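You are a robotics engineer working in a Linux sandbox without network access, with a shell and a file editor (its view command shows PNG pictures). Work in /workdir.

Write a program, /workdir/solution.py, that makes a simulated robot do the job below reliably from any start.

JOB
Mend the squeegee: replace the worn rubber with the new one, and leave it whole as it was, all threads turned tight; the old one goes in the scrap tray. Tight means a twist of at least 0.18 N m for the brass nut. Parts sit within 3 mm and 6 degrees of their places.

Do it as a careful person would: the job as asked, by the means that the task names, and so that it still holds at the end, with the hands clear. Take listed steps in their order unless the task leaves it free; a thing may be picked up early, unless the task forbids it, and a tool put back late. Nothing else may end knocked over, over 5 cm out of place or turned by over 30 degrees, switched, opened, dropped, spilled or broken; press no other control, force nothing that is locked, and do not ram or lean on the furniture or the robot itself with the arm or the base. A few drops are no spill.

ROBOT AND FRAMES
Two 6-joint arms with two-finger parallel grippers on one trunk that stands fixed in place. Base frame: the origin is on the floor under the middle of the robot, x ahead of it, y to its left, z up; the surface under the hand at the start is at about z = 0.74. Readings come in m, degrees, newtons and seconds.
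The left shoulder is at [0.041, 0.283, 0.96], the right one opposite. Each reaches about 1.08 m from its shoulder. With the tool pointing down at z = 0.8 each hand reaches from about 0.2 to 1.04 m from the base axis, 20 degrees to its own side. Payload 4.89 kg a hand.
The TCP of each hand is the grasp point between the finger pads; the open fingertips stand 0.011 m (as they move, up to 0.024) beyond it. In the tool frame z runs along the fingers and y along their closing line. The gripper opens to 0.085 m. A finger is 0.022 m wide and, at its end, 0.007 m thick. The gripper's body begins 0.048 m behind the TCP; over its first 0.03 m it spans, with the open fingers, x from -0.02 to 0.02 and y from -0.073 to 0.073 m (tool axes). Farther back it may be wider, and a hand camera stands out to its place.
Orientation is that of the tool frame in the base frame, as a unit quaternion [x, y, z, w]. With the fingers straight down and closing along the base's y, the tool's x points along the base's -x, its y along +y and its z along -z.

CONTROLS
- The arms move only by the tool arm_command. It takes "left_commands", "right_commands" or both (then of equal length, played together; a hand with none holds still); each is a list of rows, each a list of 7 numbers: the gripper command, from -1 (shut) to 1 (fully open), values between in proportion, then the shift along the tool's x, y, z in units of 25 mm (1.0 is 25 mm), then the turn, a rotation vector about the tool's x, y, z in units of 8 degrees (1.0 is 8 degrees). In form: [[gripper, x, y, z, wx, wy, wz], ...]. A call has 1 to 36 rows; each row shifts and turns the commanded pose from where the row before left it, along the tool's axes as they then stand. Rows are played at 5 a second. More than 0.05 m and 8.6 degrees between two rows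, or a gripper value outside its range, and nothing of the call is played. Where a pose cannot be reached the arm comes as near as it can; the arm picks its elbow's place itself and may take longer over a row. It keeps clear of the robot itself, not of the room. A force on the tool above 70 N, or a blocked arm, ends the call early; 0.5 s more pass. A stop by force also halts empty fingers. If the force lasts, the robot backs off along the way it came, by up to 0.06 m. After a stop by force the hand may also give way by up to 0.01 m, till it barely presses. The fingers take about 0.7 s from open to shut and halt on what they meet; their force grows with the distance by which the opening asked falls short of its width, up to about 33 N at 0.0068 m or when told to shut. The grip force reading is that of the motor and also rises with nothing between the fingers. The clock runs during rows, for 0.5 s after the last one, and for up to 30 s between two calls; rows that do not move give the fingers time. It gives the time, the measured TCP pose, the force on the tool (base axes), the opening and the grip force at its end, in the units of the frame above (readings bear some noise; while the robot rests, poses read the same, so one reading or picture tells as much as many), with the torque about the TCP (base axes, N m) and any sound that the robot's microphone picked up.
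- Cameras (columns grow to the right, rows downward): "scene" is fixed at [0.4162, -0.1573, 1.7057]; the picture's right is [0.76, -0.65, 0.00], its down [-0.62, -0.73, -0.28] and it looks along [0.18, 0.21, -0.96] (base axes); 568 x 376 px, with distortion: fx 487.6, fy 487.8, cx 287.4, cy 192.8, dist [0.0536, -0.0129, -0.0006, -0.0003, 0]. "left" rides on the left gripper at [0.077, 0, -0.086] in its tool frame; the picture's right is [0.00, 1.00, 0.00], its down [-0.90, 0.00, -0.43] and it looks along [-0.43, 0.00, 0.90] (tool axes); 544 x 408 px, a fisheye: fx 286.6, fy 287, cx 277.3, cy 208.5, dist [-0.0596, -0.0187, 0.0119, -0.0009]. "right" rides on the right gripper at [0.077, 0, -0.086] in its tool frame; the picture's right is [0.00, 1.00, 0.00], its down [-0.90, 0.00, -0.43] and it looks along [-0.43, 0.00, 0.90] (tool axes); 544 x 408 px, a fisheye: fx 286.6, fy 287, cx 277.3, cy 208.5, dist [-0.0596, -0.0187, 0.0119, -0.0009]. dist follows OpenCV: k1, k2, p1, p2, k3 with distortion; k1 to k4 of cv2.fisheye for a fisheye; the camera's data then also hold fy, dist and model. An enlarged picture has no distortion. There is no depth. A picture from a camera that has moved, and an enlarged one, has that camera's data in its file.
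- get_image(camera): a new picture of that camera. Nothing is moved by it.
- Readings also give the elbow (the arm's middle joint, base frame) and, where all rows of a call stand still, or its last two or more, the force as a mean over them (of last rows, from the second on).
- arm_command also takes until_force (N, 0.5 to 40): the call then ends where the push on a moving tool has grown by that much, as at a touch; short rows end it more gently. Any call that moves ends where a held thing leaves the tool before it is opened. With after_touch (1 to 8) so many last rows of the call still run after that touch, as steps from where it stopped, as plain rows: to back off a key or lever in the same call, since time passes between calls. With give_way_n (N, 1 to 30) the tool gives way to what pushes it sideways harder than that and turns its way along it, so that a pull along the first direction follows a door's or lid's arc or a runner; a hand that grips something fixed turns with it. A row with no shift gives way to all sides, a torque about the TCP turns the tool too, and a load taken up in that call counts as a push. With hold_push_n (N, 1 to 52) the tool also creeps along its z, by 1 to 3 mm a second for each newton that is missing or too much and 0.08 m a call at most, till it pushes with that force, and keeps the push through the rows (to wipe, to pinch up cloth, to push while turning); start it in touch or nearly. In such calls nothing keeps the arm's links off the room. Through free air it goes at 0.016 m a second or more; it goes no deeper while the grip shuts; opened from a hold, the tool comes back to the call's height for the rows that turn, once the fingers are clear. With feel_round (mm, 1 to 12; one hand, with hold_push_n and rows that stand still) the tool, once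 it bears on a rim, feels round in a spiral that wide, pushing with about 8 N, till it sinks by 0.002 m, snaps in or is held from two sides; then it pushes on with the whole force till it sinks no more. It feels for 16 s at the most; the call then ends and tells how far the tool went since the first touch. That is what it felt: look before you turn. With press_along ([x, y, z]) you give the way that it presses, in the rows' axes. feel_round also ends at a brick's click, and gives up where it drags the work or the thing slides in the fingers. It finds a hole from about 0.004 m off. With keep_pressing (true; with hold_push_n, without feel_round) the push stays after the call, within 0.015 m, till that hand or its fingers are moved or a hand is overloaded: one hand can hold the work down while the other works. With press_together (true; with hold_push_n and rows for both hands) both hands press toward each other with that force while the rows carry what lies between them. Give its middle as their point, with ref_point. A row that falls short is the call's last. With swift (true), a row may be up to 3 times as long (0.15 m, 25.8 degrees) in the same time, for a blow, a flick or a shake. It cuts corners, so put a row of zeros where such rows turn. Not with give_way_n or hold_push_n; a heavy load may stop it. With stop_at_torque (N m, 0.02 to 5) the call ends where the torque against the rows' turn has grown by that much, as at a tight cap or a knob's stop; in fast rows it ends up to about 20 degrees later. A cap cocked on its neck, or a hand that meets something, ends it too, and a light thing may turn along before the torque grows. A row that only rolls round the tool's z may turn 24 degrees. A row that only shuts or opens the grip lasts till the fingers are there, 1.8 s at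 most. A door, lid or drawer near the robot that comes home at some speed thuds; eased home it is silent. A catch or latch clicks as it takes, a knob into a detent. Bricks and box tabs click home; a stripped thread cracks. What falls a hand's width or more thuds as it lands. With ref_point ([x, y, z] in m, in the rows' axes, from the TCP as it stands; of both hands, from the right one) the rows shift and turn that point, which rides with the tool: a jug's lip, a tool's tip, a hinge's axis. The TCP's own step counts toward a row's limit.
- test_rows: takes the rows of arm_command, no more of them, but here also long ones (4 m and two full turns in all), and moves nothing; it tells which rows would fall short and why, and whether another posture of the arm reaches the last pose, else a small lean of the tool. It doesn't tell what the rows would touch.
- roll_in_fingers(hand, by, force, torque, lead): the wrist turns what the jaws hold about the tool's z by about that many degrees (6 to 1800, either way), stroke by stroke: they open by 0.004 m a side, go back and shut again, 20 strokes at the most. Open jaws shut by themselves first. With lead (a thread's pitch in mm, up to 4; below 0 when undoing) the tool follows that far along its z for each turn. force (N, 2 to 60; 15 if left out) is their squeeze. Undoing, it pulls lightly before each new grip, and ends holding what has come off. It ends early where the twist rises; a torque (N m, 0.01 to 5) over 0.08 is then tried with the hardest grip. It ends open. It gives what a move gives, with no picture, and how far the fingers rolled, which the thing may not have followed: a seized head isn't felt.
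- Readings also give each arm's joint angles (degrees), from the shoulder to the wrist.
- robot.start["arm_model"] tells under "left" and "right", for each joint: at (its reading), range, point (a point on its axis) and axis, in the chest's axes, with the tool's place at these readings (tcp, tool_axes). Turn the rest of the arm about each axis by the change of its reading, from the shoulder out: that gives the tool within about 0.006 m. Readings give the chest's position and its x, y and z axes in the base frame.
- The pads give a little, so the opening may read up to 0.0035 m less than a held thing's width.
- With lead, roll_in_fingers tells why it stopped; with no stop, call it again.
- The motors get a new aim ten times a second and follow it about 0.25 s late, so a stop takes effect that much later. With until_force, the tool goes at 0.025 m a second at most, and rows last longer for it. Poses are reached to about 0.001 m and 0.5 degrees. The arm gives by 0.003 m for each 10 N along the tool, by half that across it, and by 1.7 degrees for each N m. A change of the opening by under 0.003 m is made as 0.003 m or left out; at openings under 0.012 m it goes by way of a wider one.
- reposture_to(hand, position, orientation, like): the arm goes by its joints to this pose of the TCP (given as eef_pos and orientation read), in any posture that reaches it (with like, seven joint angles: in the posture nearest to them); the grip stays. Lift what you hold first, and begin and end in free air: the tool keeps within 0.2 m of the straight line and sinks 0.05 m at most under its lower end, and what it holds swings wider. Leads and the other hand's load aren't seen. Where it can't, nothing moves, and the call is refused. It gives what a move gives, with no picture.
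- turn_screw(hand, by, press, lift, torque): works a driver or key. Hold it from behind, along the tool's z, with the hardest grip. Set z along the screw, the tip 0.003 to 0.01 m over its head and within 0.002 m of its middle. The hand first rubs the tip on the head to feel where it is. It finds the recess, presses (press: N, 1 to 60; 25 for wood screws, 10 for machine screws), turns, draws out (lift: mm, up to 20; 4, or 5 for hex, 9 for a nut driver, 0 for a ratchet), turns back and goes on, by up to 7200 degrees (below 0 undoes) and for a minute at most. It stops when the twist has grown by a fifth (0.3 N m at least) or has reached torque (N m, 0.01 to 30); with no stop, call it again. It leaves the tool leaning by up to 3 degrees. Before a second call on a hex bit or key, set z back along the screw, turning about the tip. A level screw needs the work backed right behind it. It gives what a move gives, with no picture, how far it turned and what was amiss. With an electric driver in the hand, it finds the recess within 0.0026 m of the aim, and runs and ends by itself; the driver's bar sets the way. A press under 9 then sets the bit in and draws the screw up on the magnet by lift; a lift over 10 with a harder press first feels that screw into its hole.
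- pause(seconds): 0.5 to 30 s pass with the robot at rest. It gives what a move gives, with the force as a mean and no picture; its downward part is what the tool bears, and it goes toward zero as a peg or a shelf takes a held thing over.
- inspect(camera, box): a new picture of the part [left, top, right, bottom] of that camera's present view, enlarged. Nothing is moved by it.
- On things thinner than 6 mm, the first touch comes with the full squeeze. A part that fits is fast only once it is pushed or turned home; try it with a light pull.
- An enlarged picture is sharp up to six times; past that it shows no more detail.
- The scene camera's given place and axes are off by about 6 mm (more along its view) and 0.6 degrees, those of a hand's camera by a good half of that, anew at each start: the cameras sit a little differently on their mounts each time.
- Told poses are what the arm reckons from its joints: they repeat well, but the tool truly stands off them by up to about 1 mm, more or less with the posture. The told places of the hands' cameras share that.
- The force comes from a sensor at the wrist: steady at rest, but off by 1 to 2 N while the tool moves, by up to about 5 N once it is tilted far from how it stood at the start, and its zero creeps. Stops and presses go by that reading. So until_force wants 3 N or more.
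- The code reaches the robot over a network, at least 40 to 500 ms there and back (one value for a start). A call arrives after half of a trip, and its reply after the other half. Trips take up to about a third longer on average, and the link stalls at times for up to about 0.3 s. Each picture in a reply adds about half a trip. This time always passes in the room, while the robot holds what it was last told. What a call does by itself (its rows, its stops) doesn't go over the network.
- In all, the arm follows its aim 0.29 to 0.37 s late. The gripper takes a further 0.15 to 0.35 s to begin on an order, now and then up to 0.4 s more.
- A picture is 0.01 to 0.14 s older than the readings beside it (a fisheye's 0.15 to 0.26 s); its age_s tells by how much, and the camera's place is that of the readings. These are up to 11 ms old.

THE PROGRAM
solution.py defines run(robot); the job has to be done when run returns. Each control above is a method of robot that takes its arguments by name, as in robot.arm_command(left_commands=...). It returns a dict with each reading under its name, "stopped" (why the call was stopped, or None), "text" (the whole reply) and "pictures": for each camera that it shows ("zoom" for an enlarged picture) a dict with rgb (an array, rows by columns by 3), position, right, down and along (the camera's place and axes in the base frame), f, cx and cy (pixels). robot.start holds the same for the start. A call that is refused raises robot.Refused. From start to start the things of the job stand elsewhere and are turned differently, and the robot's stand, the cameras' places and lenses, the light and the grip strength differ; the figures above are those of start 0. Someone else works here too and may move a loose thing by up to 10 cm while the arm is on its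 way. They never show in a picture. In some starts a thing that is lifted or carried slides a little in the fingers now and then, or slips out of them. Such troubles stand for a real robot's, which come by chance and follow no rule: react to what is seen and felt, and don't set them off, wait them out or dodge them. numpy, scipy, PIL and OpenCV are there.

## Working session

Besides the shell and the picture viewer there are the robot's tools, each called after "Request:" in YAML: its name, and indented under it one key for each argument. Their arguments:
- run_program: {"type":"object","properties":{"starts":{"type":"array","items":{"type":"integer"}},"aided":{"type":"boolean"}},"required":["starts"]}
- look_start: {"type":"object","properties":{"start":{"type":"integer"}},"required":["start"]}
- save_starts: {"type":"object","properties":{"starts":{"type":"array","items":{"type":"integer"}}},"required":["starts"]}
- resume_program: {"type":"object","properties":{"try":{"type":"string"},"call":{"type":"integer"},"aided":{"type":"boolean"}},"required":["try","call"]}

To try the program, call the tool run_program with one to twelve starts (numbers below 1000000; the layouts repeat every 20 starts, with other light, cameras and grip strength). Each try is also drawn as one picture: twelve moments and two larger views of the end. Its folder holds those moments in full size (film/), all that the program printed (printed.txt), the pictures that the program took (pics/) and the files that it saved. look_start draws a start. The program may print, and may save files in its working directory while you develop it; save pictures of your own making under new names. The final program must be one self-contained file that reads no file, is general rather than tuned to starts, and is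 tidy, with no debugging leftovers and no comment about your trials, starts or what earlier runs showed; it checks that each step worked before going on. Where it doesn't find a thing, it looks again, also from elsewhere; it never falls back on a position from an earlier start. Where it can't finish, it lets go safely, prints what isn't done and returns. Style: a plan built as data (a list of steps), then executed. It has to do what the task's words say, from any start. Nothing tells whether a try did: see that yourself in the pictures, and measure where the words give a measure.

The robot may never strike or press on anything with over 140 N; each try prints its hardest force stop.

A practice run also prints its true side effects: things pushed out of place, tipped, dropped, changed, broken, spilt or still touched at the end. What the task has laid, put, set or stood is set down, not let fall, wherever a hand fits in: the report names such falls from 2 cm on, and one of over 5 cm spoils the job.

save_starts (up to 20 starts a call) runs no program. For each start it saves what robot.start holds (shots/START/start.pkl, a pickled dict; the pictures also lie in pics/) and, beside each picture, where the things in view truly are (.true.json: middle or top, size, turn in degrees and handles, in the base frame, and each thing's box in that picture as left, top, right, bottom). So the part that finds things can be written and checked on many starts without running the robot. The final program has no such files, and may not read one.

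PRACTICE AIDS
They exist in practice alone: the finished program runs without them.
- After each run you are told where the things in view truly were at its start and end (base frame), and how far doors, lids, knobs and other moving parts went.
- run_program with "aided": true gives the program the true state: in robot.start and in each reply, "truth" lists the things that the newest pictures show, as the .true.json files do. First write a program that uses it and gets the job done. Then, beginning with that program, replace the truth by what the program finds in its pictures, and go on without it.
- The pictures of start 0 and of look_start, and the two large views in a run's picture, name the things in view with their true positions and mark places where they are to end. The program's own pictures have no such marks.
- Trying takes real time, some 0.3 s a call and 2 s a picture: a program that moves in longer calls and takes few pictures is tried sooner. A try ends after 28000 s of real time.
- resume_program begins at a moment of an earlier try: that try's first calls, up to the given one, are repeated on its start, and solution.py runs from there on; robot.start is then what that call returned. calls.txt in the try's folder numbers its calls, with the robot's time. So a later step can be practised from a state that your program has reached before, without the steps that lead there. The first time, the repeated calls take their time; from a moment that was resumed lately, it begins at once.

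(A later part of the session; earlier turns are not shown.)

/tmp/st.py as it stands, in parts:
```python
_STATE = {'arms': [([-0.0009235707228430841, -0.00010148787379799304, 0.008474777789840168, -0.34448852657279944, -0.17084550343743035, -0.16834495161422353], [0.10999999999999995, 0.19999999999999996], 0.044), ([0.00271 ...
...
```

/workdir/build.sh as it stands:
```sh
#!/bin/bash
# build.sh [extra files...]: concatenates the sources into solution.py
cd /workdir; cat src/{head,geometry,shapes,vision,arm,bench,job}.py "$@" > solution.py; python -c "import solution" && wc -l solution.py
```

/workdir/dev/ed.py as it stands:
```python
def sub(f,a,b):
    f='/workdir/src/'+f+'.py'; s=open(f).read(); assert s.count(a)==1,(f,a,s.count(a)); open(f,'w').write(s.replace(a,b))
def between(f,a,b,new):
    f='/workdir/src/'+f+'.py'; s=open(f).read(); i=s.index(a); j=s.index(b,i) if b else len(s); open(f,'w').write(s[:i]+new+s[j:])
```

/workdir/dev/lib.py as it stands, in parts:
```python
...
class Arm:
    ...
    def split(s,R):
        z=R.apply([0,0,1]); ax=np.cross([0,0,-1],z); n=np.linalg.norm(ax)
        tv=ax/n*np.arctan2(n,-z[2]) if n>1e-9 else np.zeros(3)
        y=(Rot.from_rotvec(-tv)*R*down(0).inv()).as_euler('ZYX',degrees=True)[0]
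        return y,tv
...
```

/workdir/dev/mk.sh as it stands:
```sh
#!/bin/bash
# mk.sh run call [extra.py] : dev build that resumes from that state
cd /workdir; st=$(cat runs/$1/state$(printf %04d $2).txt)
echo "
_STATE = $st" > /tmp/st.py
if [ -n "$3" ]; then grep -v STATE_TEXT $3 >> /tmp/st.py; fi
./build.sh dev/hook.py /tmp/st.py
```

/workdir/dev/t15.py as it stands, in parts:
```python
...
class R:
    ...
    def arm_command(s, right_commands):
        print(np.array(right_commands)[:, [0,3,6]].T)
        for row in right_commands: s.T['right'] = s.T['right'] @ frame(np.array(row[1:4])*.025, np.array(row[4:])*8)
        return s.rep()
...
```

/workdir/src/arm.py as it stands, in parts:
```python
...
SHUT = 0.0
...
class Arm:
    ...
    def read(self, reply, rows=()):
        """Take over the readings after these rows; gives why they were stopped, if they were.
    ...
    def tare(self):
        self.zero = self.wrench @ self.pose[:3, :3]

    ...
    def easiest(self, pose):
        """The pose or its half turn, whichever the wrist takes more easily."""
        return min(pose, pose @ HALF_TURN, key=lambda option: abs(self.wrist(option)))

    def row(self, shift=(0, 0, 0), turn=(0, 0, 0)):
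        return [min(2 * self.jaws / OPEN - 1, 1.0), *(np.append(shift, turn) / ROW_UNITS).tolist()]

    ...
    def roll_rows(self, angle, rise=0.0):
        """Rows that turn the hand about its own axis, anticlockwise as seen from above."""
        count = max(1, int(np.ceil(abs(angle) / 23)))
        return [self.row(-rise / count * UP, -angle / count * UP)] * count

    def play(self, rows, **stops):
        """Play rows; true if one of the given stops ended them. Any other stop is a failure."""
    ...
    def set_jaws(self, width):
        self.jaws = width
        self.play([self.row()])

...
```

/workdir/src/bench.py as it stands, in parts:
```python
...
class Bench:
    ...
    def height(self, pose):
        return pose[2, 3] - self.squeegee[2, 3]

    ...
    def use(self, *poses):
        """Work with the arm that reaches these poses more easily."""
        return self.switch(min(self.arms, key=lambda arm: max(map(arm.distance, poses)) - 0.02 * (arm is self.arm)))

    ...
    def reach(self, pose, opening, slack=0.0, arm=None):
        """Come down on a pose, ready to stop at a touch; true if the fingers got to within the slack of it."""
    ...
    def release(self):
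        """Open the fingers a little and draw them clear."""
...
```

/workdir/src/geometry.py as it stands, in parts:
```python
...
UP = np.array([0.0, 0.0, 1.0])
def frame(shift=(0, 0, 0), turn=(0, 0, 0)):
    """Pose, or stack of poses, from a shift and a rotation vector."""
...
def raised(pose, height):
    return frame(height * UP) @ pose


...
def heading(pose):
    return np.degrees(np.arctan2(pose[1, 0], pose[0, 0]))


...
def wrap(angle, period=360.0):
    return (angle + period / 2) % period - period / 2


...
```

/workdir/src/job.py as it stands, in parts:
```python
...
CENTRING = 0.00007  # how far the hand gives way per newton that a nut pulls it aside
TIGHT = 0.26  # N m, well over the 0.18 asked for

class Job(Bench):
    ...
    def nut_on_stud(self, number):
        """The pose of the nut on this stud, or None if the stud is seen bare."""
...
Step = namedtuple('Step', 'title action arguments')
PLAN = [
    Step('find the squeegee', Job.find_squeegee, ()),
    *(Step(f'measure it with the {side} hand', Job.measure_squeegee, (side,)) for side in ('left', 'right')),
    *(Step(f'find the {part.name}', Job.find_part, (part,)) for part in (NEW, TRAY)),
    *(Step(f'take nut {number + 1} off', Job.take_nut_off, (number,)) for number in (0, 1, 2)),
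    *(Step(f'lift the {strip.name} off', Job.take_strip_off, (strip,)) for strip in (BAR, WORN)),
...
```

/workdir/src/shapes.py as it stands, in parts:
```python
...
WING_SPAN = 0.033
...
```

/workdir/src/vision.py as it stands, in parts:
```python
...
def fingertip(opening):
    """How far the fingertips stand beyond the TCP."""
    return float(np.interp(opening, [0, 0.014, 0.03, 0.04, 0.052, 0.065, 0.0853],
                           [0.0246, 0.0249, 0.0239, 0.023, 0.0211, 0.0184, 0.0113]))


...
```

```bash
cd /workdir && tail -42 runs/027_start26/log.txt | cut -c1-170; echo; awk '/== put the clamp bar/{f=1} /== put nut 2/{f=0} f' runs/027_start26/log.txt | cut -c1-170 | tail -52
```

```text
   .565 1229s r n10 [ 0.6785 -0.0638  0.808 ] y109.2 t0.4 w 0.0435 f [2.2, 0.7, 0.1] tz -0.01   
   .566 1232s r n9 [ 0.6785 -0.0641  0.8076] y-71.0 t0.3 w 0.014 f [0.6, 0.7, 0.5] tz 0.01 {'stop_at_torque': 0.1}  
   .567 1236s r n10 [ 0.6792 -0.0636  0.8076] y109.3 t0.2 w 0.0435 f [1.6, 1.2, 0.0] tz 0.01   
   .568 1239s r n9 [ 0.6792 -0.0638  0.8069] y-71.1 t0.2 w 0.014 f [1.9, 1.0, 0.5] tz 0.02 {'stop_at_torque': 0.1}  
   .569 1242s r n10 [ 0.6794 -0.0637  0.807 ] y109.2 t0.4 w 0.0435 f [1.3, 0.5, -0.4] tz 0.0   
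   .570 1246s r n9 [ 0.6789 -0.0642  0.8065] y-71.0 t0.1 w 0.014 f [2.7, -1.9, 0.1] tz 0.02 {'stop_at_torque': 0.1}  
   .571 1250s r n10 [ 0.6795 -0.0639  0.8064] y109.3 t0.4 w 0.0435 f [1.4, 0.9, -0.2] tz 0.01   
   .572 1253s r n9 [ 0.6791 -0.0637  0.806 ] y-70.9 t0.2 w 0.014 f [0.8, 1.8, 0.6] tz 0.02 {'stop_at_torque': 0.1}  
   .573 1256s r n10 [ 0.6794 -0.0637  0.8068] y109.2 t0.3 w 0.0435 f [1.2, 0.3, 0.2] tz 0.0   
   .574 1260s r n9 [ 0.6793 -0.0636  0.8064] y-70.8 t0.2 w 0.014 f [0.9, 0.1, 2.7] tz 0.02 {'stop_at_torque': 0.1}  
   .575 1264s r n10 [ 0.6793 -0.0637  0.8052] y109.1 t0.4 w 0.0435 f [2.0, 0.9, 0.3] tz -0.01   
   .576 1268s r n9 [ 0.6793 -0.0638  0.8048] y-71.0 t0.1 w 0.014 f [1.0, 1.0, 0.4] tz 0.04 {'stop_at_torque': 0.1}  
   .577 1271s r n10 [ 0.6802 -0.0632  0.8053] y109.2 t0.2 w 0.0435 f [1.3, 1.4, -0.4] tz 0.0   
   .578 1274s r n9 [ 0.6797 -0.0638  0.8046] y-71.0 t0.3 w 0.014 f [2.2, -1.6, -0.2] tz 0.01 {'stop_at_torque': 0.1}  
   .579 1277s r n10 [ 0.68   -0.0633  0.8047] y109.1 t0.4 w 0.0435 f [1.2, 0.5, 0.3] tz -0.01   
   .580 1282s r n9 [ 0.6797 -0.0638  0.8041] y-70.6 t0.2 w 0.014 f [0.9, 0.9, -0.2] tz -0.04 {'stop_at_torque': 0.1}  
   .581 1286s r n10 [ 0.68   -0.0639  0.8056] y109.3 t0.2 w 0.0435 f [1.7, 0.6, -0.2] tz -0.01   
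   .582 1288s r n9 [ 0.6797 -0.0635  0.8057] y94.6 t0.3 w 0.0132 f [0.7, 2.5, -0.2] tz -0.03 {'stop_at_torque': 0.1} STOP4 (right torque grew by the amount a 
   .583 1290s r n3 [ 0.6797 -0.0637  0.8057] y90.0 t0.3 w 0.0132 f [1.0, 0.3, 2.7] tz 0.01   
   .584 1292s r n3 [ 0.6797 -0.0636  0.8057] y84.8 t0.4 w 0.0132 f [1.3, 0.9, 2.6] tz 0.01   
   .585 1293s r n3 [ 0.6797 -0.0636  0.8057] y79.9 t0.4 w 0.0132 f [1.2, 0.7, 2.9] tz 0.02   
   .586 1294s r n3 [ 0.6797 -0.0636  0.8057] y75.0 t0.4 w 0.0132 f [1.1, 0.8, 3.0] tz 0.06   
   .587 1296s r n3 [ 0.6797 -0.0636  0.8057] y69.9 t0.4 w 0.0132 f [1.3, 0.3, 2.7] tz 0.07   
   .588 1297s r n3 [ 0.6797 -0.0637  0.8056] y65.1 t0.4 w 0.0127 f [1.0, 0.2, 4.1] tz 0.08   
   .589 1298s r n3 [ 0.6797 -0.0637  0.8057] y60.2 t0.3 w 0.0127 f [0.8, 0.1, 5.0] tz 0.09   
   .590 1300s r n3 [ 0.6797 -0.0637  0.8057] y55.0 t0.3 w 0.0127 f [1.9, 1.1, 2.2] tz 0.18   
   .591 1301s r n3 [ 0.6797 -0.0637  0.8056] y50.3 t0.4 w 0.0127 f [2.3, 1.4, 2.5] tz 0.2   
   .592 1303s r n3 [ 0.6797 -0.0637  0.8056] y45.2 t0.3 w 0.0127 f [0.3, -0.3, 6.0] tz 0.11   
   .593 1305s r n3 [ 0.6797 -0.0637  0.8055] y40.0 t0.2 w 0.0127 f [1.1, 0.4, 5.2] tz 0.16   
   .594 1306s r n3 [ 0.6797 -0.0637  0.8055] y35.0 t0.2 w 0.0127 f [1.3, -0.2, 6.0] tz 0.19   
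   .595 1308s r n3 [ 0.6797 -0.0638  0.8055] y30.3 t0.2 w 0.0127 f [1.4, 1.3, 3.9] tz 0.32   
   .596 1309s r n3 [ 0.6796 -0.0638  0.8054] y25.4 t0.2 w 0.0132 f [-0.8, -1.0, 8.4] tz 0.24   
   .597 1310s r n3 [ 0.6796 -0.0638  0.8054] y20.5 t0.1 w 0.0132 f [1.2, 0.3, 6.6] tz 0.31   
   .598 1312s r n3 [ 0.6796 -0.0638  0.8054] y15.7 t0.1 w 0.0132 f [-0.7, -1.1, 9.3] tz 0.38   
   .599 1315s r n1 [ 0.6793 -0.0636  0.8064] y14.9 t0.1 w 0.044 f [1.5, 0.5, 0.2] tz -0.01   
   .600 1316s r n4 [ 0.6795 -0.0636  0.8396] y14.9 t0.1 w 0.044 f [1.6, 0.7, 0.4] tz -0.01   
   .601 1320s r n13 [ 0.6783 -0.0041  0.852 ] y89.8 t0.1 w 0.044 f [1.8, 0.1, 0.1] tz -0.01   
   .604 1322s r n4 [ 0.6781 -0.0745  0.8518] y90.2 t0.3 w 0.044 f [1.1, 1.1, -0.3] tz 0.01   
  search brass nut v[81, 82] [ 0.6792 -0.0635  0.778 ] y38.7 t0.0 col 0.94 edg 0.98 
== withdraw (call 606, 1322s)
   .607 1327s r n14 [ 0.4989 -0.4146  0.9992] y0.0 t0.1 w 0.044 f [1.9, 0.9, 0.6] tz -0.01   
END 1327.0

   .316 724s r n9 [0.7544 0.0109 0.8218] y89.8 t0.0 w 0.03 f [0.2, -0.1, -2.0] tz 0.0 {'until_force': 12}  
   .317 725s r n4 [0.7442 0.0261 0.8216] y89.8 t0.0 w 0.03 f [0.6, 0.1, -1.2] tz 0.0   
  best handle v[48, 48, 48] [0.6798 0.0114 0.7775] y-90.0 t0.0 col 0.66 edg 0.97 
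   .321 730s r n7 [0.6797 0.0121 0.8219] y89.8 t0.0 w 0.03 f [0.1, 0.3, -1.3] tz 0.01   
  refine clamp bar v[49, 49, 49] [0.6797 0.0122 0.8001] y-89.7 t0.4 col 0.56 edg 0.99 
   .325 732s r n3 [0.6803 0.011  0.8214] y89.8 t0.0 w 0.03 f [0.3, 0.1, -0.9] tz 0.01   
   .326 734s r n4 [0.679  0.0112 0.8211] y89.5 t0.6 w 0.03 f [0.3, 0.3, -1.3] tz 0.02   
   .327 736s r n4 [0.6795 0.0104 0.8208] y89.5 t0.7 w 0.03 f [0.6, 0.0, -1.3] tz 0.01   
   .328 737s r n4 [0.6802 0.012  0.8214] y89.5 t0.4 w 0.03 f [0.0, -0.4, -1.5] tz 0.02   
   .329 739s r n4 [0.68   0.0108 0.8207] y89.5 t0.4 w 0.03 f [0.3, 0.3, -1.6] tz 0.01   
   .330 741s r n7 [0.6798 0.0107 0.8018] y89.5 t0.6 w 0.03 f [-0.1, 0.4, -1.2] tz 0.01 {'until_force': 4}  
   .331 743s r n13 [0.6798 0.0109 0.7995] y89.5 t0.6 w 0.03 f [0.0, -0.3, -1.1] tz 0.02 {'until_force': 3} STOP6 (right force on the tool changed b 
   .332 744s r n1 [0.6799 0.0109 0.7996] y89.5 t0.6 w 0.0416 f [0.6, 0.1, 0.4] tz 0.01   
   .333 746s r n4 [0.6802 0.0109 0.8344] y89.5 t0.6 w 0.0416 f [0.7, -0.3, 0.1] tz 0.0   
   .334 748s r n6 [0.6293 0.0117 0.9276] y90.0 t0.2 w 0.0853 f [0.8, -0.3, -0.1] tz 0.01   
  search clamp bar v[50] [0.6807 0.0105 0.7749] y89.7 t7.0 col 0.93 edg 0.79 
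  refine clamp bar v[50] [0.6795 0.0114 0.7783] y89.4 t0.0 col 0.94 edg 0.76 
   .336 751s r n6 [0.6797 0.0116 0.8631] y114.5 t0.1 w 0.0853 f [0.3, -0.2, 0.7] tz 0.0   
  search clamp bar v[50, 51] [0.6805 0.0109 0.7749] y89.6 t5.4 col 0.93 edg 0.64 
  refine clamp bar v[50, 51] [0.6809 0.011  0.7728] y89.7 t0.0 col 0.87 edg 0.57 
   .338 754s r n6 [0.6797 0.0487 0.8523] y90.2 t0.1 w 0.0 f [0.1, -0.4, 0.0] tz 0.0   
   .339 756s r n8 [0.6799 0.0487 0.8239] y90.2 t0.1 w 0.0 f [0.3, 0.3, 0.5] tz 0.01 {'until_force': 4}  
   .340 758s r n5 [0.6798 0.0488 0.8114] y89.7 t0.1 w 0.0 f [0.2, 1.1, 0.8] tz 0.02 {'until_force': 4}  
   .341 761s r n22 [0.6799 0.0486 0.807 ] y89.7 t0.1 w 0.0 f [0.6, 0.0, 1.3] tz 0.01 {'until_force': 6} STOP10 (right force on the tool changed  
   .342 763s r n7 [ 0.6794 -0.0261  0.8524] y90.0 t0.1 w 0.0 f [0.4, 0.4, 0.6] tz 0.01   
   .343 766s r n9 [ 0.6794 -0.0257  0.8186] y90.0 t0.1 w 0.0 f [0.5, 0.0, 0.7] tz 0.02 {'until_force': 4}  
   .344 767s r n4 [ 0.6803 -0.0264  0.808 ] y90.0 t0.1 w 0.0 f [0.5, 0.0, 1.2] tz 0.01 {'until_force': 4}  
   .345 770s r n18 [ 0.6801 -0.0264  0.8046] y90.0 t0.1 w 0.0 f [0.2, 0.2, 0.8] tz 0.02 {'until_force': 6} STOP8 (right force on the tool changed b 
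!! FAILED Failed('the clamp bar does not lie flat in its seat')
== let go and look again (call 345, 770s)
   .346 771s r n1 [ 0.6801 -0.0263  0.8046] y90.0 t0.1 w 0.012 f [0.0, 0.2, -0.1] tz 0.02   
   .347 772s r n4 [ 0.6794 -0.0263  0.8394] y90.0 t0.1 w 0.012 f [0.4, 0.2, 0.0] tz 0.0   
   .348 776s r n15 [0.6593 0.0117 0.9172] y0.1 t0.2 w 0.0853 f [0.3, 0.2, 0.5] tz 0.01   
  search handle v[52] [0.6774 0.0105 0.7774] y-89.8 t0.0 col 0.76 edg 0.36 
   .350 781s r n14 [0.657  0.0099 0.8666] y90.3 t0.2 w 0.0853 f [0.3, 0.1, 0.6] tz 0.01   
  search handle v[52, 53] [0.6783 0.0113 0.7774] y-89.7 t0.0 col 0.76 edg 0.44 
  refine handle v[52, 53] [0.6783 0.0113 0.7774] y-89.7 t0.0 col 0.75 edg 0.45 
== put the clamp bar on the studs (call 351, 781s)
   .352 784s r n4 [0.6312 0.0107 0.9272] y89.7 t0.3 w 0.0853 f [0.0, 0.1, 0.5] tz 0.0   
  search clamp bar v[54] [0.6795 0.0082 0.7745] y89.9 t2.3 col 0.91 edg 0.77 
  refine clamp bar v[54] [0.6792 0.0082 0.775 ] y89.9 t0.0 col 0.93 edg 0.76 
   .354 787s r n6 [0.6788 0.0082 0.8599] y114.9 t0.1 w 0.0853 f [0.3, 0.1, -0.1] tz 0.02   
  search clamp bar v[54, 55] [0.6799 0.0106 0.7724] y89.7 t1.4 col 0.94 edg 0.70 
  refine clamp bar v[54, 55] [0.6799 0.0105 0.7722] y89.7 t0.0 col 0.94 edg 0.71 
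   .356 791s r n6 [ 0.6796 -0.0266  0.8524] y89.7 t0.2 w 0.0 f [0.6, 0.9, 0.6] tz 0.01   
   .357 793s r n9 [ 0.6797 -0.0267  0.8194] y89.7 t0.1 w 0.0 f [0.9, 0.3, 0.7] tz 0.02 {'until_force': 4}  
   .358 795s r n5 [ 0.6802 -0.0263  0.8077] y90.2 t0.4 w 0.0 f [0.3, 0.2, 0.8] tz 0.02 {'until_force': 4}  
   .359 798s r n18 [ 0.6798 -0.0265  0.8019] y90.2 t0.4 w 0.0 f [0.6, 0.0, 1.5] tz 0.02 {'until_force': 6} STOP11 (right force on the tool changed  
   .360 800s r n7 [0.6798 0.0485 0.8524] y90.2 t0.4 w 0.0 f [0.5, 0.2, 0.2] tz 0.02   
   .361 803s r n9 [0.6799 0.0484 0.8188] y89.7 t0.3 w 0.0 f [0.1, 0.3, 0.8] tz 0.01 {'until_force': 4}  
   .362 804s r n4 [0.6799 0.0482 0.8071] y90.2 t0.2 w 0.0 f [0.9, 0.3, -0.2] tz 0.02 {'until_force': 4}  
   .363 807s r n18 [0.6801 0.0484 0.8022] y90.2 t0.2 w 0.0 f [0.4, 0.9, 0.9] tz 0.03 {'until_force': 6} STOP10 (right force on the tool changed  
```

```bash
cd /workdir && cat > dev/e9.py <<'EOF'

_STATE['title'] = 'probe 0'
def _probe(job, n):
    arm = job.use(job.squeegee)
    nut = job.nut_on_stud(n); h0 = heading(nut); nut = raised(nut, -job.height(nut))
    grip = arm.easiest(raised(nut, 0.005 + fingertip(WING_SPAN)) @ frame(turn=90 * UP))
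    job.reach(grip, 0.044); arm.tare(); arm.set_jaws(SHUT); arm.play([arm.row()] * 2)
    y0 = heading(arm.pose)
    def go(step, count, limit):
        out = []
        for i in range(count):
            r = job.arm.robot.arm_command(**{arm.side + '_commands': arm.roll_rows(step) + [arm.row()] * 3}); arm.read(r)
            out.append(f'{wrap(heading(arm.pose) - y0):.0f}:{arm.twist:.2f}')
            if 'crack' in r['text']: out.append('CRACK'); break
            if abs(arm.twist) > limit: break
        print('nut', n, 'w', arm.width, ' '.join(out))
    go(4, 14, 2); go(-4, 14 + (3, 3, 20)[n], 0.9)
    arm.set_jaws(0.044); job.release()
    print('  turned', round(wrap(heading(job.nut_on_stud(n)) - h0, 180), 1))
PLAN[:] = [Step(f'probe {n}', _probe, (n,)) for n in range(3)]
ATTEMPTS = 1
EOF
c=$(ls runs/027_start25 | grep state | tail -1 | sed 's/state0*//;s/.txt//'); dev/mk.sh 027_start25 $c dev/e9.py; echo $c
```

```text
1397 solution.py
567
```

Request:
resume_program:
  try: "027_start25"
  call: 567
  aided: false

```text
start 25: the program ran to its end; ended at 1436 s after 146 calls; force stops 0; side effects: none; picture: runs/028_start25/film.png
truly, at the start (base frame, m): new rubber middle [0.731, -0.155, 0.764], turned 0.0 degrees; clamp bar middle [0.729, 0.06, 0.774], turned -90.0 degrees; brass nut middle [0.729, 0.135, 0.789], turned -90.0 degrees; brass nut middle [0.729, 0.06, 0.789], turned -90.0 degrees; brass nut middle [0.729, -0.015, 0.789], turned -90.0 degrees; worn rubber middle [0.739, 0.06, 0.764], turned -90.0 degrees; scrap top [0.731, 0.3, 0.756], turned -90.0 degrees; scrap tray middle [0.731, 0.3, 0.766], turned -90.0 degrees; squeegee handle middle [0.705, 0.06, 0.77], turned -90.0 degrees; number two stencil middle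 [0.496, 0.45, 0.748], turned -94.0 degrees; mending board middle [0.731, 0.06, 0.752], turned -90.0 degrees
truly, at the end (base frame, m): new rubber middle [0.739, 0.06, 0.764], turned -91.0 degrees; clamp bar middle [0.73, 0.06, 0.774], turned -91.0 degrees; brass nut middle [0.73, 0.135, 0.789], turned -153.0 degrees; brass nut middle [0.729, 0.06, 0.789], turned -144.0 degrees; brass nut middle [0.729, -0.015, 0.789], turned 21.0 degrees; worn rubber middle [0.731, 0.298, 0.76], turned -1.0 degrees; scrap top [0.732, 0.3, 0.756], turned -90.0 degrees; number two stencil middle [0.496, 0.45, 0.748], turned -94.0 degrees; red t-shirt middle [0.56, -0.637, 0.766], its own corners (two of the hem, then the upper outer ends) [[0.552, -0.655, 0.741], [0.611, -0.621, 0.741], [0.647, -0.599, 0.745], [0.487, -0.703, 0.741]], the middle of its top edge [0.675, -0.637, 0.741], 24% lying open; scrap tray middle [0.732, 0.3, 0.766], turned -90.0 degrees; letter a stencil middle [0.736, 0.59, 0.748], turned -178.0 degrees
nut 0 w 0.0136 4:-0.08 8:-0.07 12:-0.07 16:-0.05 20:-0.01 24:0.12 28:0.19 32:0.18 36:0.27 40:0.29 45:0.52 48:0.20 52:-0.12 56:-0.12
nut 0 w 0.0184 52:-0.03 48:0.17 45:0.42 41:0.51 37:0.53 33:0.59 29:0.67 25:0.69 21:0.67 17:0.81 13:0.77 10:0.73 5:0.83 1:0.86 -2:0.88 -7:0.87 -10:0.86
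  turned -67.1
nut 1 w 0.0136 3:-0.05 8:-0.08 12:-0.13 16:-0.08 20:0.03 24:0.08 28:0.12 32:0.19 36:0.27 41:0.55 43:-0.05 47:-0.12 51:-0.14 56:-0.09
nut 1 w 0.0172 52:0.00 48:-0.03 44:0.14 41:0.42 37:0.55 33:0.61 29:0.71 25:0.69 21:0.78 17:0.76 13:0.79 9:0.83 5:0.93
  turned -53.2
nut 2 w 0.0136 4:-0.20 7:-0.15 11:-0.08 16:-0.07 20:-0.01 24:0.06 28:0.15 32:0.19 36:0.28 41:0.35 45:0.50 48:0.16 51:-0.15 55:-0.13
nut 2 w 0.0192 52:-0.03 48:0.29 45:0.41 41:0.54 37:0.58 33:0.64 29:0.68 25:0.71 21:0.72 17:0.76 13:0.80 9:0.82 5:0.82 1:0.84 -3:0.85 -7:0.94
  turned -61.4
Done: the squeegee has its new rubber, its nuts are tight and the worn rubber is in the tray.
```

```bash
cd /workdir && head -48 runs/028_start25/log.txt | cut -c1-170
```

```text
== probe 0 (call 0, 1220s)
   .1 1222s l n5 [0.7297 0.0758 0.8528] y-90.3 t0.4 w 0.0444 f [0.5, -1.1, -0.1] tz 0.03   
   .4 1224s l n4 [0.7301 0.1452 0.8532] y-90.3 t0.4 w 0.0444 f [0.8, -0.4, -0.4] tz 0.0   
  search brass nut v[1, 2] [0.7297 0.1343 0.7783] y-85.9 t0.0 col 0.97 edg 0.96 
   .7 1229s l n14 [0.7291 0.1346 0.8531] y4.4 t0.2 w 0.0444 f [0.5, -0.2, 0.2] tz 0.03   
   .8 1231s l n9 [0.7293 0.1346 0.8192] y4.4 t0.2 w 0.0444 f [0.5, -0.2, 0.1] tz 0.03 {'until_force': 4}  
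   .9 1233s l n5 [0.7297 0.1334 0.807 ] y3.8 t0.5 w 0.0444 f [0.4, -0.5, 0.5] tz 0.02 {'until_force': 4}  
   .10 1235s l n1 [0.7297 0.1347 0.8073] y3.9 t0.3 w 0.0336 f [0.3, 3.2, 0.9] tz 0.01   
   .11 1236s l n2 [0.7297 0.1347 0.8072] y3.9 t0.3 w 0.0336 f [0.2, 3.5, 0.5] tz 0.07   
   .12 1237s l n4 [0.7296 0.1347 0.8071] y7.6 t0.4 w 0.034 f [-0.7, 3.5, 0.2] tz -0.06   
   .13 1239s l n4 [0.7297 0.1347 0.8071] y11.6 t0.3 w 0.034 f [-0.2, 2.9, 0.4] tz -0.05   
   .14 1240s l n4 [0.7298 0.1348 0.807 ] y15.6 t0.3 w 0.034 f [0.0, 2.6, -0.3] tz -0.05   
   .15 1242s l n4 [0.73   0.1349 0.807 ] y19.9 t0.4 w 0.0336 f [-0.4, 2.9, 1.4] tz -0.03   
   .16 1243s l n4 [0.7292 0.1346 0.807 ] y24.0 t0.3 w 0.0332 f [0.1, 3.1, 1.8] tz 0.01   
   .17 1245s l n4 [0.7291 0.1345 0.8073] y28.0 t0.3 w 0.0328 f [-0.3, -0.2, 2.0] tz 0.14   
   .18 1247s l n4 [0.7292 0.1345 0.8073] y32.0 t0.3 w 0.032 f [0.5, -0.8, 0.2] tz 0.21   
   .19 1248s l n4 [0.7292 0.1344 0.8073] y36.4 t0.3 w 0.0308 f [0.3, -0.7, 0.1] tz 0.2   
   .20 1251s l n4 [0.7292 0.1344 0.8074] y40.4 t0.4 w 0.0296 f [0.7, -0.6, 0.1] tz 0.29   
   .21 1252s l n4 [0.7293 0.1344 0.8074] y44.2 t0.3 w 0.0284 f [0.8, -0.7, -0.1] tz 0.31   
   .22 1254s l n4 [0.7286 0.1336 0.8074] y48.8 t0.3 w 0.0144 f [-1.0, -3.4, -0.3] tz 0.54   
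   .23 1256s l n4 [0.7283 0.1339 0.8072] y52.0 t0.1 w 0.0132 f [-3.5, 0.0, 1.3] tz 0.22   
   .24 1257s l n4 [0.7283 0.1338 0.8072] y55.7 t0.3 w 0.0132 f [-4.1, -0.6, 3.0] tz -0.1   
   .25 1259s l n4 [0.7287 0.134  0.8072] y59.7 t0.1 w 0.0136 f [-3.2, 0.4, 2.9] tz -0.1   
   .26 1260s l n4 [0.7289 0.1345 0.8074] y55.9 t0.1 w 0.0132 f [-2.3, 0.0, 0.1] tz -0.01   
   .27 1262s l n4 [0.729  0.1347 0.8074] y52.2 t0.0 w 0.0132 f [-3.8, 1.8, 0.8] tz 0.19   
   .28 1263s l n4 [0.7291 0.1346 0.8074] y48.8 t0.1 w 0.0136 f [-0.8, 2.8, 0.5] tz 0.44   
   .29 1265s l n4 [0.7291 0.1347 0.8074] y44.7 t0.2 w 0.014 f [-0.1, 1.6, -0.1] tz 0.53   
   .30 1267s l n4 [0.7291 0.1347 0.8074] y40.9 t0.1 w 0.014 f [-0.6, 3.0, -0.1] tz 0.55   
   .31 1268s l n4 [0.729  0.1347 0.8074] y37.0 t0.4 w 0.014 f [-1.1, 3.2, 0.0] tz 0.61   
   .32 1270s l n4 [0.7291 0.1345 0.8074] y33.0 t0.2 w 0.0144 f [-1.3, 2.5, -0.1] tz 0.69   
   .33 1271s l n4 [0.729  0.1345 0.8073] y29.1 t0.2 w 0.0144 f [-0.6, 2.9, 0.5] tz 0.71   
   .34 1273s l n4 [0.7289 0.1345 0.8074] y25.0 t0.3 w 0.0148 f [-2.2, 2.8, 2.3] tz 0.69   
   .35 1274s l n4 [0.7289 0.1343 0.8073] y21.1 t0.2 w 0.0152 f [-1.2, 2.6, 1.4] tz 0.83   
   .36 1276s l n4 [0.7289 0.1344 0.8074] y17.1 t0.2 w 0.0152 f [-2.2, 0.4, 0.1] tz 0.79   
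   .37 1277s l n4 [0.7288 0.1343 0.8074] y13.4 t0.2 w 0.0156 f [-4.3, 2.2, 1.3] tz 0.75   
   .38 1279s l n4 [0.7286 0.1343 0.8073] y9.3 t0.1 w 0.0164 f [-4.9, -0.3, 3.6] tz 0.85   
   .39 1280s l n4 [0.7286 0.1344 0.8073] y5.3 t0.2 w 0.0172 f [-2.3, -0.3, 0.1] tz 0.88   
   .40 1282s l n4 [0.7288 0.1345 0.8072] y1.6 t0.1 w 0.018 f [-4.8, -0.3, 2.8] tz 0.9   
   .41 1283s l n4 [0.7288 0.1345 0.8072] y-2.7 t0.2 w 0.018 f [-4.4, 1.7, 1.1] tz 0.89   
   .42 1285s l n4 [0.7289 0.1346 0.8071] y-6.3 t0.1 w 0.0184 f [-4.4, 2.0, 0.9] tz 0.88   
   .43 1287s l n1 [0.7289 0.1346 0.8072] y-6.5 t0.2 w 0.0444 f [0.4, -0.6, 0.1] tz 0.03   
   .44 1288s l n4 [0.7295 0.1345 0.8425] y-8.0 t0.6 w 0.0444 f [0.3, -0.9, -0.3] tz 0.01   
   .45 1292s l n14 [0.7294 0.0752 0.853 ] y-91.0 t0.2 w 0.0444 f [0.5, -0.6, -0.1] tz 0.03   
   .48 1294s l n5 [0.73   0.1459 0.8525] y-90.5 t0.1 w 0.0444 f [0.4, -0.4, 0.1] tz 0.02   
  search brass nut v[3, 4] [0.7297 0.1351 0.7785] y27.0 t0.0 col 0.87 edg 0.97 
== probe 1 (call 50, 1294s)
   .51 1297s l n7 [0.7281 0.0005 0.8532] y-90.4 t0.1 w 0.0444 f [0.4, -0.3, 0.0] tz 0.03   
   .54 1299s l n4 [0.7294 0.0702 0.8537] y-90.4 t0.1 w 0.0444 f [0.7, -1.0, 0.1] tz 0.03   
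```

```bash
cd /workdir && python - <<'EOF'
import sys; sys.path.insert(0,'dev')
from ed import *
sub('job', "TIGHT = 0.26  #", "TIGHT = 0.3  #")
EOF
awk '/== put nut 3/{f=1} /stop_at_torque/{if(f&&n++>0)exit} f' runs/027_start27/log.txt | cut -c1-150
```

```text
== put nut 3 on and turn it tight (call 511, 1103s)
   .512 1106s r n5 [ 0.6287 -0.0054  0.8534] y89.9 t0.2 w 0.0441 f [-0.3, -0.2, 0.1] tz -0.02   
   .515 1108s r n4 [ 0.6284 -0.0751  0.8532] y89.9 t0.2 w 0.0441 f [-0.1, 0.0, 0.4] tz 0.0   
  search brass nut v[72, 73] [ 0.5978 -0.0559  0.7861] y-22.6 t0.0 col -0.08 edg 0.25 
  search brass nut v[72, 73] [ 0.6071 -0.0473  0.776 ] y-48.0 t95.2 col -0.07 edg 0.37 
  best handle v[72, 73] [0.6274 0.0091 0.7782] y-90.5 t0.0 col 0.15 edg 1.00 
   .518 1113s r n6 [ 0.5407 -0.0089  0.8523] y68.1 t0.4 w 0.0441 f [0.5, -0.5, 0.9] tz 0.0   
   .521 1115s r n5 [ 0.5137 -0.0736  0.8528] y68.2 t0.1 w 0.0441 f [0.4, -0.1, 0.6] tz 0.0   
  search brass nut v[74, 75] [ 0.52   -0.0644  0.7502] y-111.6 t0.0 col 0.97 edg 0.99 
   .524 1118s r n3 [ 0.52   -0.0641  0.8527] y68.2 t0.2 w 0.026 f [-0.6, -0.1, 0.1] tz 0.0   
   .525 1122s r n16 [ 0.5204 -0.0641  0.7906] y68.2 t0.1 w 0.026 f [0.1, -0.6, 0.4] tz 0.0 {'until_force': 4}  
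   .526 1124s r n5 [ 0.5203 -0.0643  0.7783] y68.5 t0.3 w 0.026 f [-0.1, -0.4, 0.7] tz -0.01 {'until_force': 4}  
   .527 1125s r n1 [ 0.5202 -0.0642  0.7783] y68.5 t0.3 w 0.0141 f [-0.1, -0.4, 0.8] tz 0.0   
   .528 1128s r n9 [ 0.5202 -0.0642  0.8226] y68.5 t0.3 w 0.0141 f [-0.2, -0.4, 0.0] tz -0.03 {'until_force': 12}  
   .529 1132s r n20 [ 0.6262 -0.0651  0.8225] y-62.4 t0.3 w 0.0131 f [-0.3, -0.2, 0.0] tz -0.02   
  refine brass nut v[76, 76] [ 0.6273 -0.0643  0.7967] y122.8 t6.9 col 0.39 edg 0.59 
  search brass nut v[76, 76] [ 0.6302 -0.0709  0.7884] y123.9 t4.5 col 0.50 edg 0.60 
!! FAILED Failed('the part in the fingers is not clearly seen')
== let go and look again (call 531, 1132s)
   .532 1134s r n1 [ 0.6262 -0.0651  0.8226] y-62.4 t0.3 w 0.0131 f [-0.3, 0.2, 0.1] tz -0.01   
   .533 1136s r n3 [ 0.6267 -0.0659  0.8273] y-62.4 t0.3 w 0.0131 f [-0.5, -0.2, 0.6] tz -0.03   
   .534 1141s r n20 [ 0.5204 -0.0642  0.8271] y68.5 t0.1 w 0.0127 f [-0.1, -0.5, 0.2] tz 0.0   
   .535 1144s r n15 [ 0.5204 -0.0642  0.7835] y68.5 t0.2 w 0.0127 f [-0.9, -0.1, 0.4] tz 0.0 {'until_force': 4}  
   .536 1147s r n13 [ 0.5207 -0.0641  0.7779] y68.5 t0.1 w 0.0127 f [0.1, -0.2, 1.3] tz 0.0 {'until_force': 3} STOP10 (right force on the tool changed
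   .537 1148s r n1 [ 0.5207 -0.0641  0.7779] y68.5 t0.1 w 0.0253 f [0.1, -0.5, 0.7] tz 0.0   
   .538 1150s r n4 [ 0.5205 -0.064   0.8128] y68.5 t0.1 w 0.0253 f [-0.5, -0.3, 0.0] tz -0.01   
   .539 1153s r n13 [0.608  0.0088 0.9174] y-0.6 t0.3 w 0.0847 f [0.0, -0.2, 0.0] tz -0.01   
  search handle v[77] [0.6277 0.0102 0.7782] y-90.0 t0.0 col 0.73 edg 0.37 
   .541 1158s r n14 [0.608  0.01   0.8683] y90.1 t0.2 w 0.0847 f [0.2, 0.1, 0.4] tz 0.0   
  search handle v[77, 78] [0.6279 0.0105 0.7782] y-90.1 t0.0 col 0.75 edg 0.48 
  refine handle v[77, 78] [0.6279 0.0084 0.7782] y-90.1 t0.0 col 0.73 edg 0.47 
== put nut 3 on and turn it tight (call 542, 1158s)
   .543 1161s r n3 [ 0.6269 -0.0061  0.8537] y89.5 t0.2 w 0.0448 f [-0.2, -0.1, 0.7] tz 0.0   
   .546 1163s r n4 [ 0.6266 -0.076   0.8533] y89.5 t0.2 w 0.0448 f [-0.4, 0.0, 0.1] tz 0.0   
  search brass nut v[79, 80] [ 0.5979 -0.065   0.7936] y-160.8 t0.0 col -0.13 edg 0.24 
  search brass nut v[79, 80] [ 0.608  -0.0535  0.7874] y-46.8 t103.3 col -0.11 edg 0.40 
  best handle v[79, 80] [0.628  0.0093 0.7782] y-90.8 t0.0 col 0.15 edg 0.98 
   .549 1168s r n6 [ 0.5431 -0.0076  0.8532] y68.1 t0.2 w 0.0448 f [-0.3, -0.4, 0.0] tz 0.01   
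   .552 1170s r n5 [ 0.5168 -0.0724  0.8531] y68.1 t0.2 w 0.0448 f [-0.1, -0.1, 0.0] tz 0.0   
  search brass nut v[81, 82] [ 0.5199 -0.0642  0.7508] y-89.5 t0.0 col 0.92 edg 0.94 
   .555 1173s r n5 [ 0.5198 -0.0642  0.8529] y90.3 t0.3 w 0.026 f [-0.3, -0.1, 0.4] tz 0.02   
   .556 1177s r n16 [ 0.5203 -0.0638  0.7905] y90.3 t0.3 w 0.026 f [0.6, -0.2, 0.0] tz 0.02 {'until_force': 4}  
   .557 1179s r n4 [ 0.5197 -0.0644  0.7784] y90.3 t0.6 w 0.026 f [-0.7, -0.2, 0.7] tz 0.01 {'until_force': 4}  
   .558 1180s r n1 [ 0.5197 -0.0644  0.7785] y90.3 t0.4 w 0.0 f [-0.8, -0.4, 0.7] tz 0.0   
!! FAILED Failed('the fingers shut to 0 mm')
== let go and look again (call 558, 1180s)
   .559 1181s r n1 [ 0.5197 -0.0644  0.7786] y90.3 t0.4 w 0.012 f [-0.8, -0.4, 0.6] tz 0.01   
   .560 1183s r n4 [ 0.5192 -0.0643  0.8134] y90.3 t0.4 w 0.012 f [-0.8, -0.4, 0.5] tz -0.02   
   .561 1187s r n16 [0.608  0.0093 0.9188] y-0.7 t0.1 w 0.0851 f [-0.2, 0.0, -0.4] tz -0.01   
  search handle v[83] [0.6274 0.0096 0.7782] y-89.9 t0.0 col 0.74 edg 0.40 
   .563 1192s r n14 [0.6076 0.0095 0.8679] y90.2 t0.3 w 0.0851 f [-0.1, -0.7, 0.3] tz 0.01   
  search handle v[83, 84] [0.6276 0.0104 0.7782] y-90.1 t0.0 col 0.78 edg 0.46 
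  refine handle v[83, 84] [0.6277 0.0104 0.7782] y-90.1 t0.0 col 0.77 edg 0.49 
== put nut 3 on and turn it tight (call 564, 1192s)
   .565 1195s r n3 [ 0.6279 -0.0054  0.8532] y89.4 t0.2 w 0.0445 f [-0.9, -0.5, 0.7] tz -0.01   
   .568 1197s r n5 [ 0.6275 -0.0756  0.8533] y89.4 t0.0 w 0.0445 f [-0.2, 0.3, 0.0] tz 0.02   
  search brass nut v[85, 86] [ 0.5977 -0.066   0.7953] y-175.1 t0.0 col -0.07 edg 0.22 
  search brass nut v[85, 86] [ 0.6037 -0.0538  0.7988] y-22.2 t127.0 col -0.01 edg 0.38 
  best handle v[85, 86] [0.628  0.0094 0.7782] y-90.8 t0.0 col 0.15 edg 0.98 
   .571 1203s r n6 [ 0.5192 -0.004   0.8536] y90.2 t0.2 w 0.0445 f [-0.2, 0.0, 0.4] tz -0.01   
   .574 1205s r n5 [ 0.5198 -0.0744  0.853 ] y90.6 t0.2 w 0.0445 f [-0.4, 0.1, 0.8] tz -0.01   
  search brass nut v[87, 88] [ 0.5539 -0.0709  0.7593] y164.3 t0.0 col -0.32 edg 0.22 
  search brass nut v[87, 88] [ 0.5471 -0.0506  0.7642] y147.4 t97.8 col -0.16 edg 0.16 
   .577 1208s r n5 [ 0.4708 -0.0646  0.9284] y90.6 t0.2 w 0.0851 f [0.2, -0.1, 0.0] tz -0.02   
  search brass nut v[89] [ 0.5484 -0.1084  0.7641] y71.1 t0.0 col -0.39 edg 0.40 
  refine brass nut v[89] [ 0.5485 -0.1084  0.7638] y70.9 t0.0 col -0.39 edg 0.39 
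  search brass nut v[89] [ 0.5462 -0.0845  0.7804] y76.3 t136.3 col -0.20 edg 0.42 
  refine brass nut v[89] [ 0.5474 -0.0841  0.7809] y70.7 t105.0 col -0.20 edg 0.25 
  search brass nut v[89] [ 0.5413 -0.1481  0.7479] y79.4 t0.0 col 0.49 edg 0.59 
  refine brass nut v[89] [ 0.5413 -0.1481  0.7478] y79.5 t0.0 col 0.47 edg 0.58 
  search brass nut v[89] [0.6492 0.0117 0.767 ] y-134.2 t97.8 col 0.29 edg 0.55 
  refine brass nut v[89] [0.6494 0.0122 0.7674] y-127.3 t105.0 col 0.04 edg 0.30 
   .579 1213s r n6 [ 0.5522 -0.0898  0.8526] y79.4 t0.2 w 0.0445 f [-0.3, 0.0, 1.0] tz 0.0   
   .582 1215s r n4 [ 0.5393 -0.1579  0.8529] y79.4 t0.2 w 0.0445 f [-0.3, 0.1, 0.2] tz -0.01   
  search brass nut v[90, 91] [ 0.5399 -0.1474  0.7514] y-100.5 t0.0 col 0.97 edg 0.98 
   .585 1220s r n14 [ 0.5396 -0.1473  0.8527] y-10.4 t0.1 w 0.0405 f [0.0, 0.0, 0.0] tz 0.0   
   .586 1224s r n17 [ 0.5402 -0.1473  0.7848] y-10.4 t0.1 w 0.0405 f [-0.4, -0.1, 0.4] tz 0.01 {'until_force': 4}  
   .587 1226s r n4 [ 0.5401 -0.1472  0.7745] y-10.4 t0.1 w 0.0405 f [-0.2, 0.2, 1.3] tz 0.0 {'until_force': 4} STOP4 (right force on the tool changed 
   .588 1227s r n3 [ 0.5402 -0.1471  0.7756] y-10.4 t0.1 w 0.0405 f [-0.1, -0.4, 0.3] tz -0.01   
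   .589 1228s r n1 [ 0.5402 -0.1471  0.7757] y-10.4 t0.1 w 0.0336 f [-0.3, 0.3, 1.0] tz 0.0   
   .590 1231s r n11 [ 0.5399 -0.1473  0.8275] y-10.4 t0.1 w 0.0336 f [-0.5, -0.3, -0.4] tz -0.02 {'until_force': 12}  
   .591 1234s r n8 [ 0.5194 -0.0636  0.8272] y-0.9 t0.3 w 0.0336 f [-0.3, -0.6, -0.2] tz 0.0   
   .592 1238s r n16 [ 0.5193 -0.064   0.7811] y-0.9 t0.3 w 0.0336 f [-0.2, -0.3, 0.4] tz 0.01 {'until_force': 4}  
   .593 1240s r n13 [ 0.5197 -0.064   0.7757] y-0.9 t0.3 w 0.0336 f [-0.5, -0.2, 0.3] tz 0.03 {'until_force': 3} STOP9 (right force on the tool change
   .594 1242s r n1 [ 0.5198 -0.064   0.7757] y-0.9 t0.3 w 0.046 f [-0.5, -0.5, 0.3] tz 0.02   
   .595 1243s r n4 [ 0.5196 -0.0639  0.8106] y-0.9 t0.3 w 0.046 f [-0.2, -0.5, 0.2] tz -0.01   
   .596 1247s r n16 [ 0.5203 -0.0044  0.8529] y89.1 t0.3 w 0.0431 f [-0.7, -0.3, 0.6] tz 0.0   
   .599 1249s r n5 [ 0.5187 -0.0748  0.8531] y89.1 t0.1 w 0.0428 f [-0.6, 0.2, 0.3] tz 0.0   
  search brass nut v[92, 93] [ 0.5194 -0.0638  0.7504] y88.8 t0.0 col 0.97 edg 0.98 
   .602 1252s r n3 [ 0.519  -0.0633  0.8532] y88.5 t0.1 w 0.026 f [-0.3, -0.1, 0.3] tz 0.0   
   .603 1256s r n16 [ 0.5193 -0.0632  0.7912] y88.5 t0.1 w 0.026 f [-0.4, -0.2, 0.3] tz 0.01 {'until_force': 4}  
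   .604 1258s r n5 [ 0.5199 -0.0643  0.7784] y89.1 t0.1 w 0.026 f [0.0, 0.4, 1.0] tz 0.02 {'until_force': 4}  
   .605 1259s r n1 [ 0.5199 -0.0643  0.7783] y89.1 t0.1 w 0.0141 f [0.3, 0.3, 0.9] tz 0.01   
   .606 1262s r n9 [ 0.5195 -0.0644  0.8229] y89.1 t0.1 w 0.0141 f [-0.6, -0.3, -0.1] tz -0.01 {'until_force': 12}  
   .607 1267s r n22 [ 0.6259 -0.0649  0.8223] y-62.3 t0.1 w 0.0141 f [-0.6, 0.0, -0.2] tz 0.01   
  refine brass nut v[94, 94] [ 0.6261 -0.0661  0.7948] y-62.1 t0.3 col 0.59 edg 0.93 
   .610 1269s r n3 [ 0.627  -0.0646  0.8224] y-62.7 t0.1 w 0.0141 f [-0.7, 0.0, -0.1] tz 0.0   
   .611 1270s r n2 [ 0.6268 -0.0647  0.8165] y-63.2 t0.0 w 0.0141 f [-0.4, 0.1, 0.5] tz 0.02 {'until_force': 4}  
   .612 1271s r n13 [ 0.6271 -0.0647  0.8143] y-63.2 t0.1 w 0.0141 f [0.2, 0.2, 0.7] tz 0.01 {'until_force': 3} STOP4 (right force on the tool changed
   .613 1278s r n3 [ 0.629  -0.0644  0.8113] y-63.2 t0.2 w 0.0141 f [-1.5, -0.4, 0.2] tz -0.01 {'hold_push_n': 6, 'feel_round': 3} STOP3 (right hand):
   .614 1280s r n1 [ 0.629  -0.0644  0.8113] y-63.2 t0.2 w 0.0256 f [-0.6, 0.1, 0.2] tz 0.0   
   .615 1281s r n4 [ 0.6289 -0.0647  0.8459] y-63.2 t0.2 w 0.0256 f [-0.2, -0.2, 0.7] tz -0.02   
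   .616 1286s r n23 [ 0.6283 -0.0054  0.8529] y89.2 t0.3 w 0.0435 f [-0.7, 0.1, 0.0] tz 0.01   
   .619 1288s r n5 [ 0.6269 -0.0753  0.8526] y89.2 t0.0 w 0.0435 f [-0.3, 0.1, 0.7] tz 0.01   
  search brass nut v[95, 96] [ 0.6286 -0.0648  0.785 ] y-61.3 t0.0 col 0.93 edg 0.97 
   .622 1292s r n6 [ 0.6286 -0.0651  0.853 ] y118.7 t0.1 w 0.0435 f [-0.1, -0.3, 0.3] tz 0.0   
   .623 1294s r n8 [ 0.6291 -0.0648  0.8247] y118.7 t0.1 w 0.0435 f [-0.3, -0.4, 0.2] tz 0.02 {'until_force': 4}  
   .624 1296s r n5 [ 0.6291 -0.0647  0.8126] y118.7 t0.1 w 0.0435 f [-0.4, -0.5, 0.5] tz 0.02 {'until_force': 4}  
   .625 1298s r n1 [ 0.6291 -0.0646  0.8124] y118.7 t0.4 w 0.0141 f [-0.9, 0.7, 0.4] tz 0.0   
   .626 1299s r n3 [ 0.6291 -0.0646  0.8124] y118.7 t0.4 w 0.0141 f [-0.9, 0.1, 2.9] tz 0.0   
   .627 1302s r n10 [ 0.629  -0.0653  0.8119] y-69.4 t0.3 w 0.0141 f [1.2, -2.5, 3.8] tz 0.02 {'stop_at_torque': 0.1}  
   .628 1305s r n10 [ 0.6289 -0.0649  0.8106] y110.6 t0.4 w 0.0448 f [-0.6, -0.2, -0.4] tz 0.0   
```

```bash
cd /workdir && ./build.sh dev/hook.py && cat > dev/end.py <<'EOF'
import glob,sys
for d in sorted(glob.glob(f'runs/{sys.argv[1]}_start*')):
    print(d, sorted(set(x.split('/')[-1].split('.')[-1] for x in glob.glob(d+'/*'))))
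EOF
df -h /workdir | tail -1; du -sh runs
```

```text
1374 solution.py
/dev/vda        252G  6.6G   75G   9% /
5.2G	runs
```

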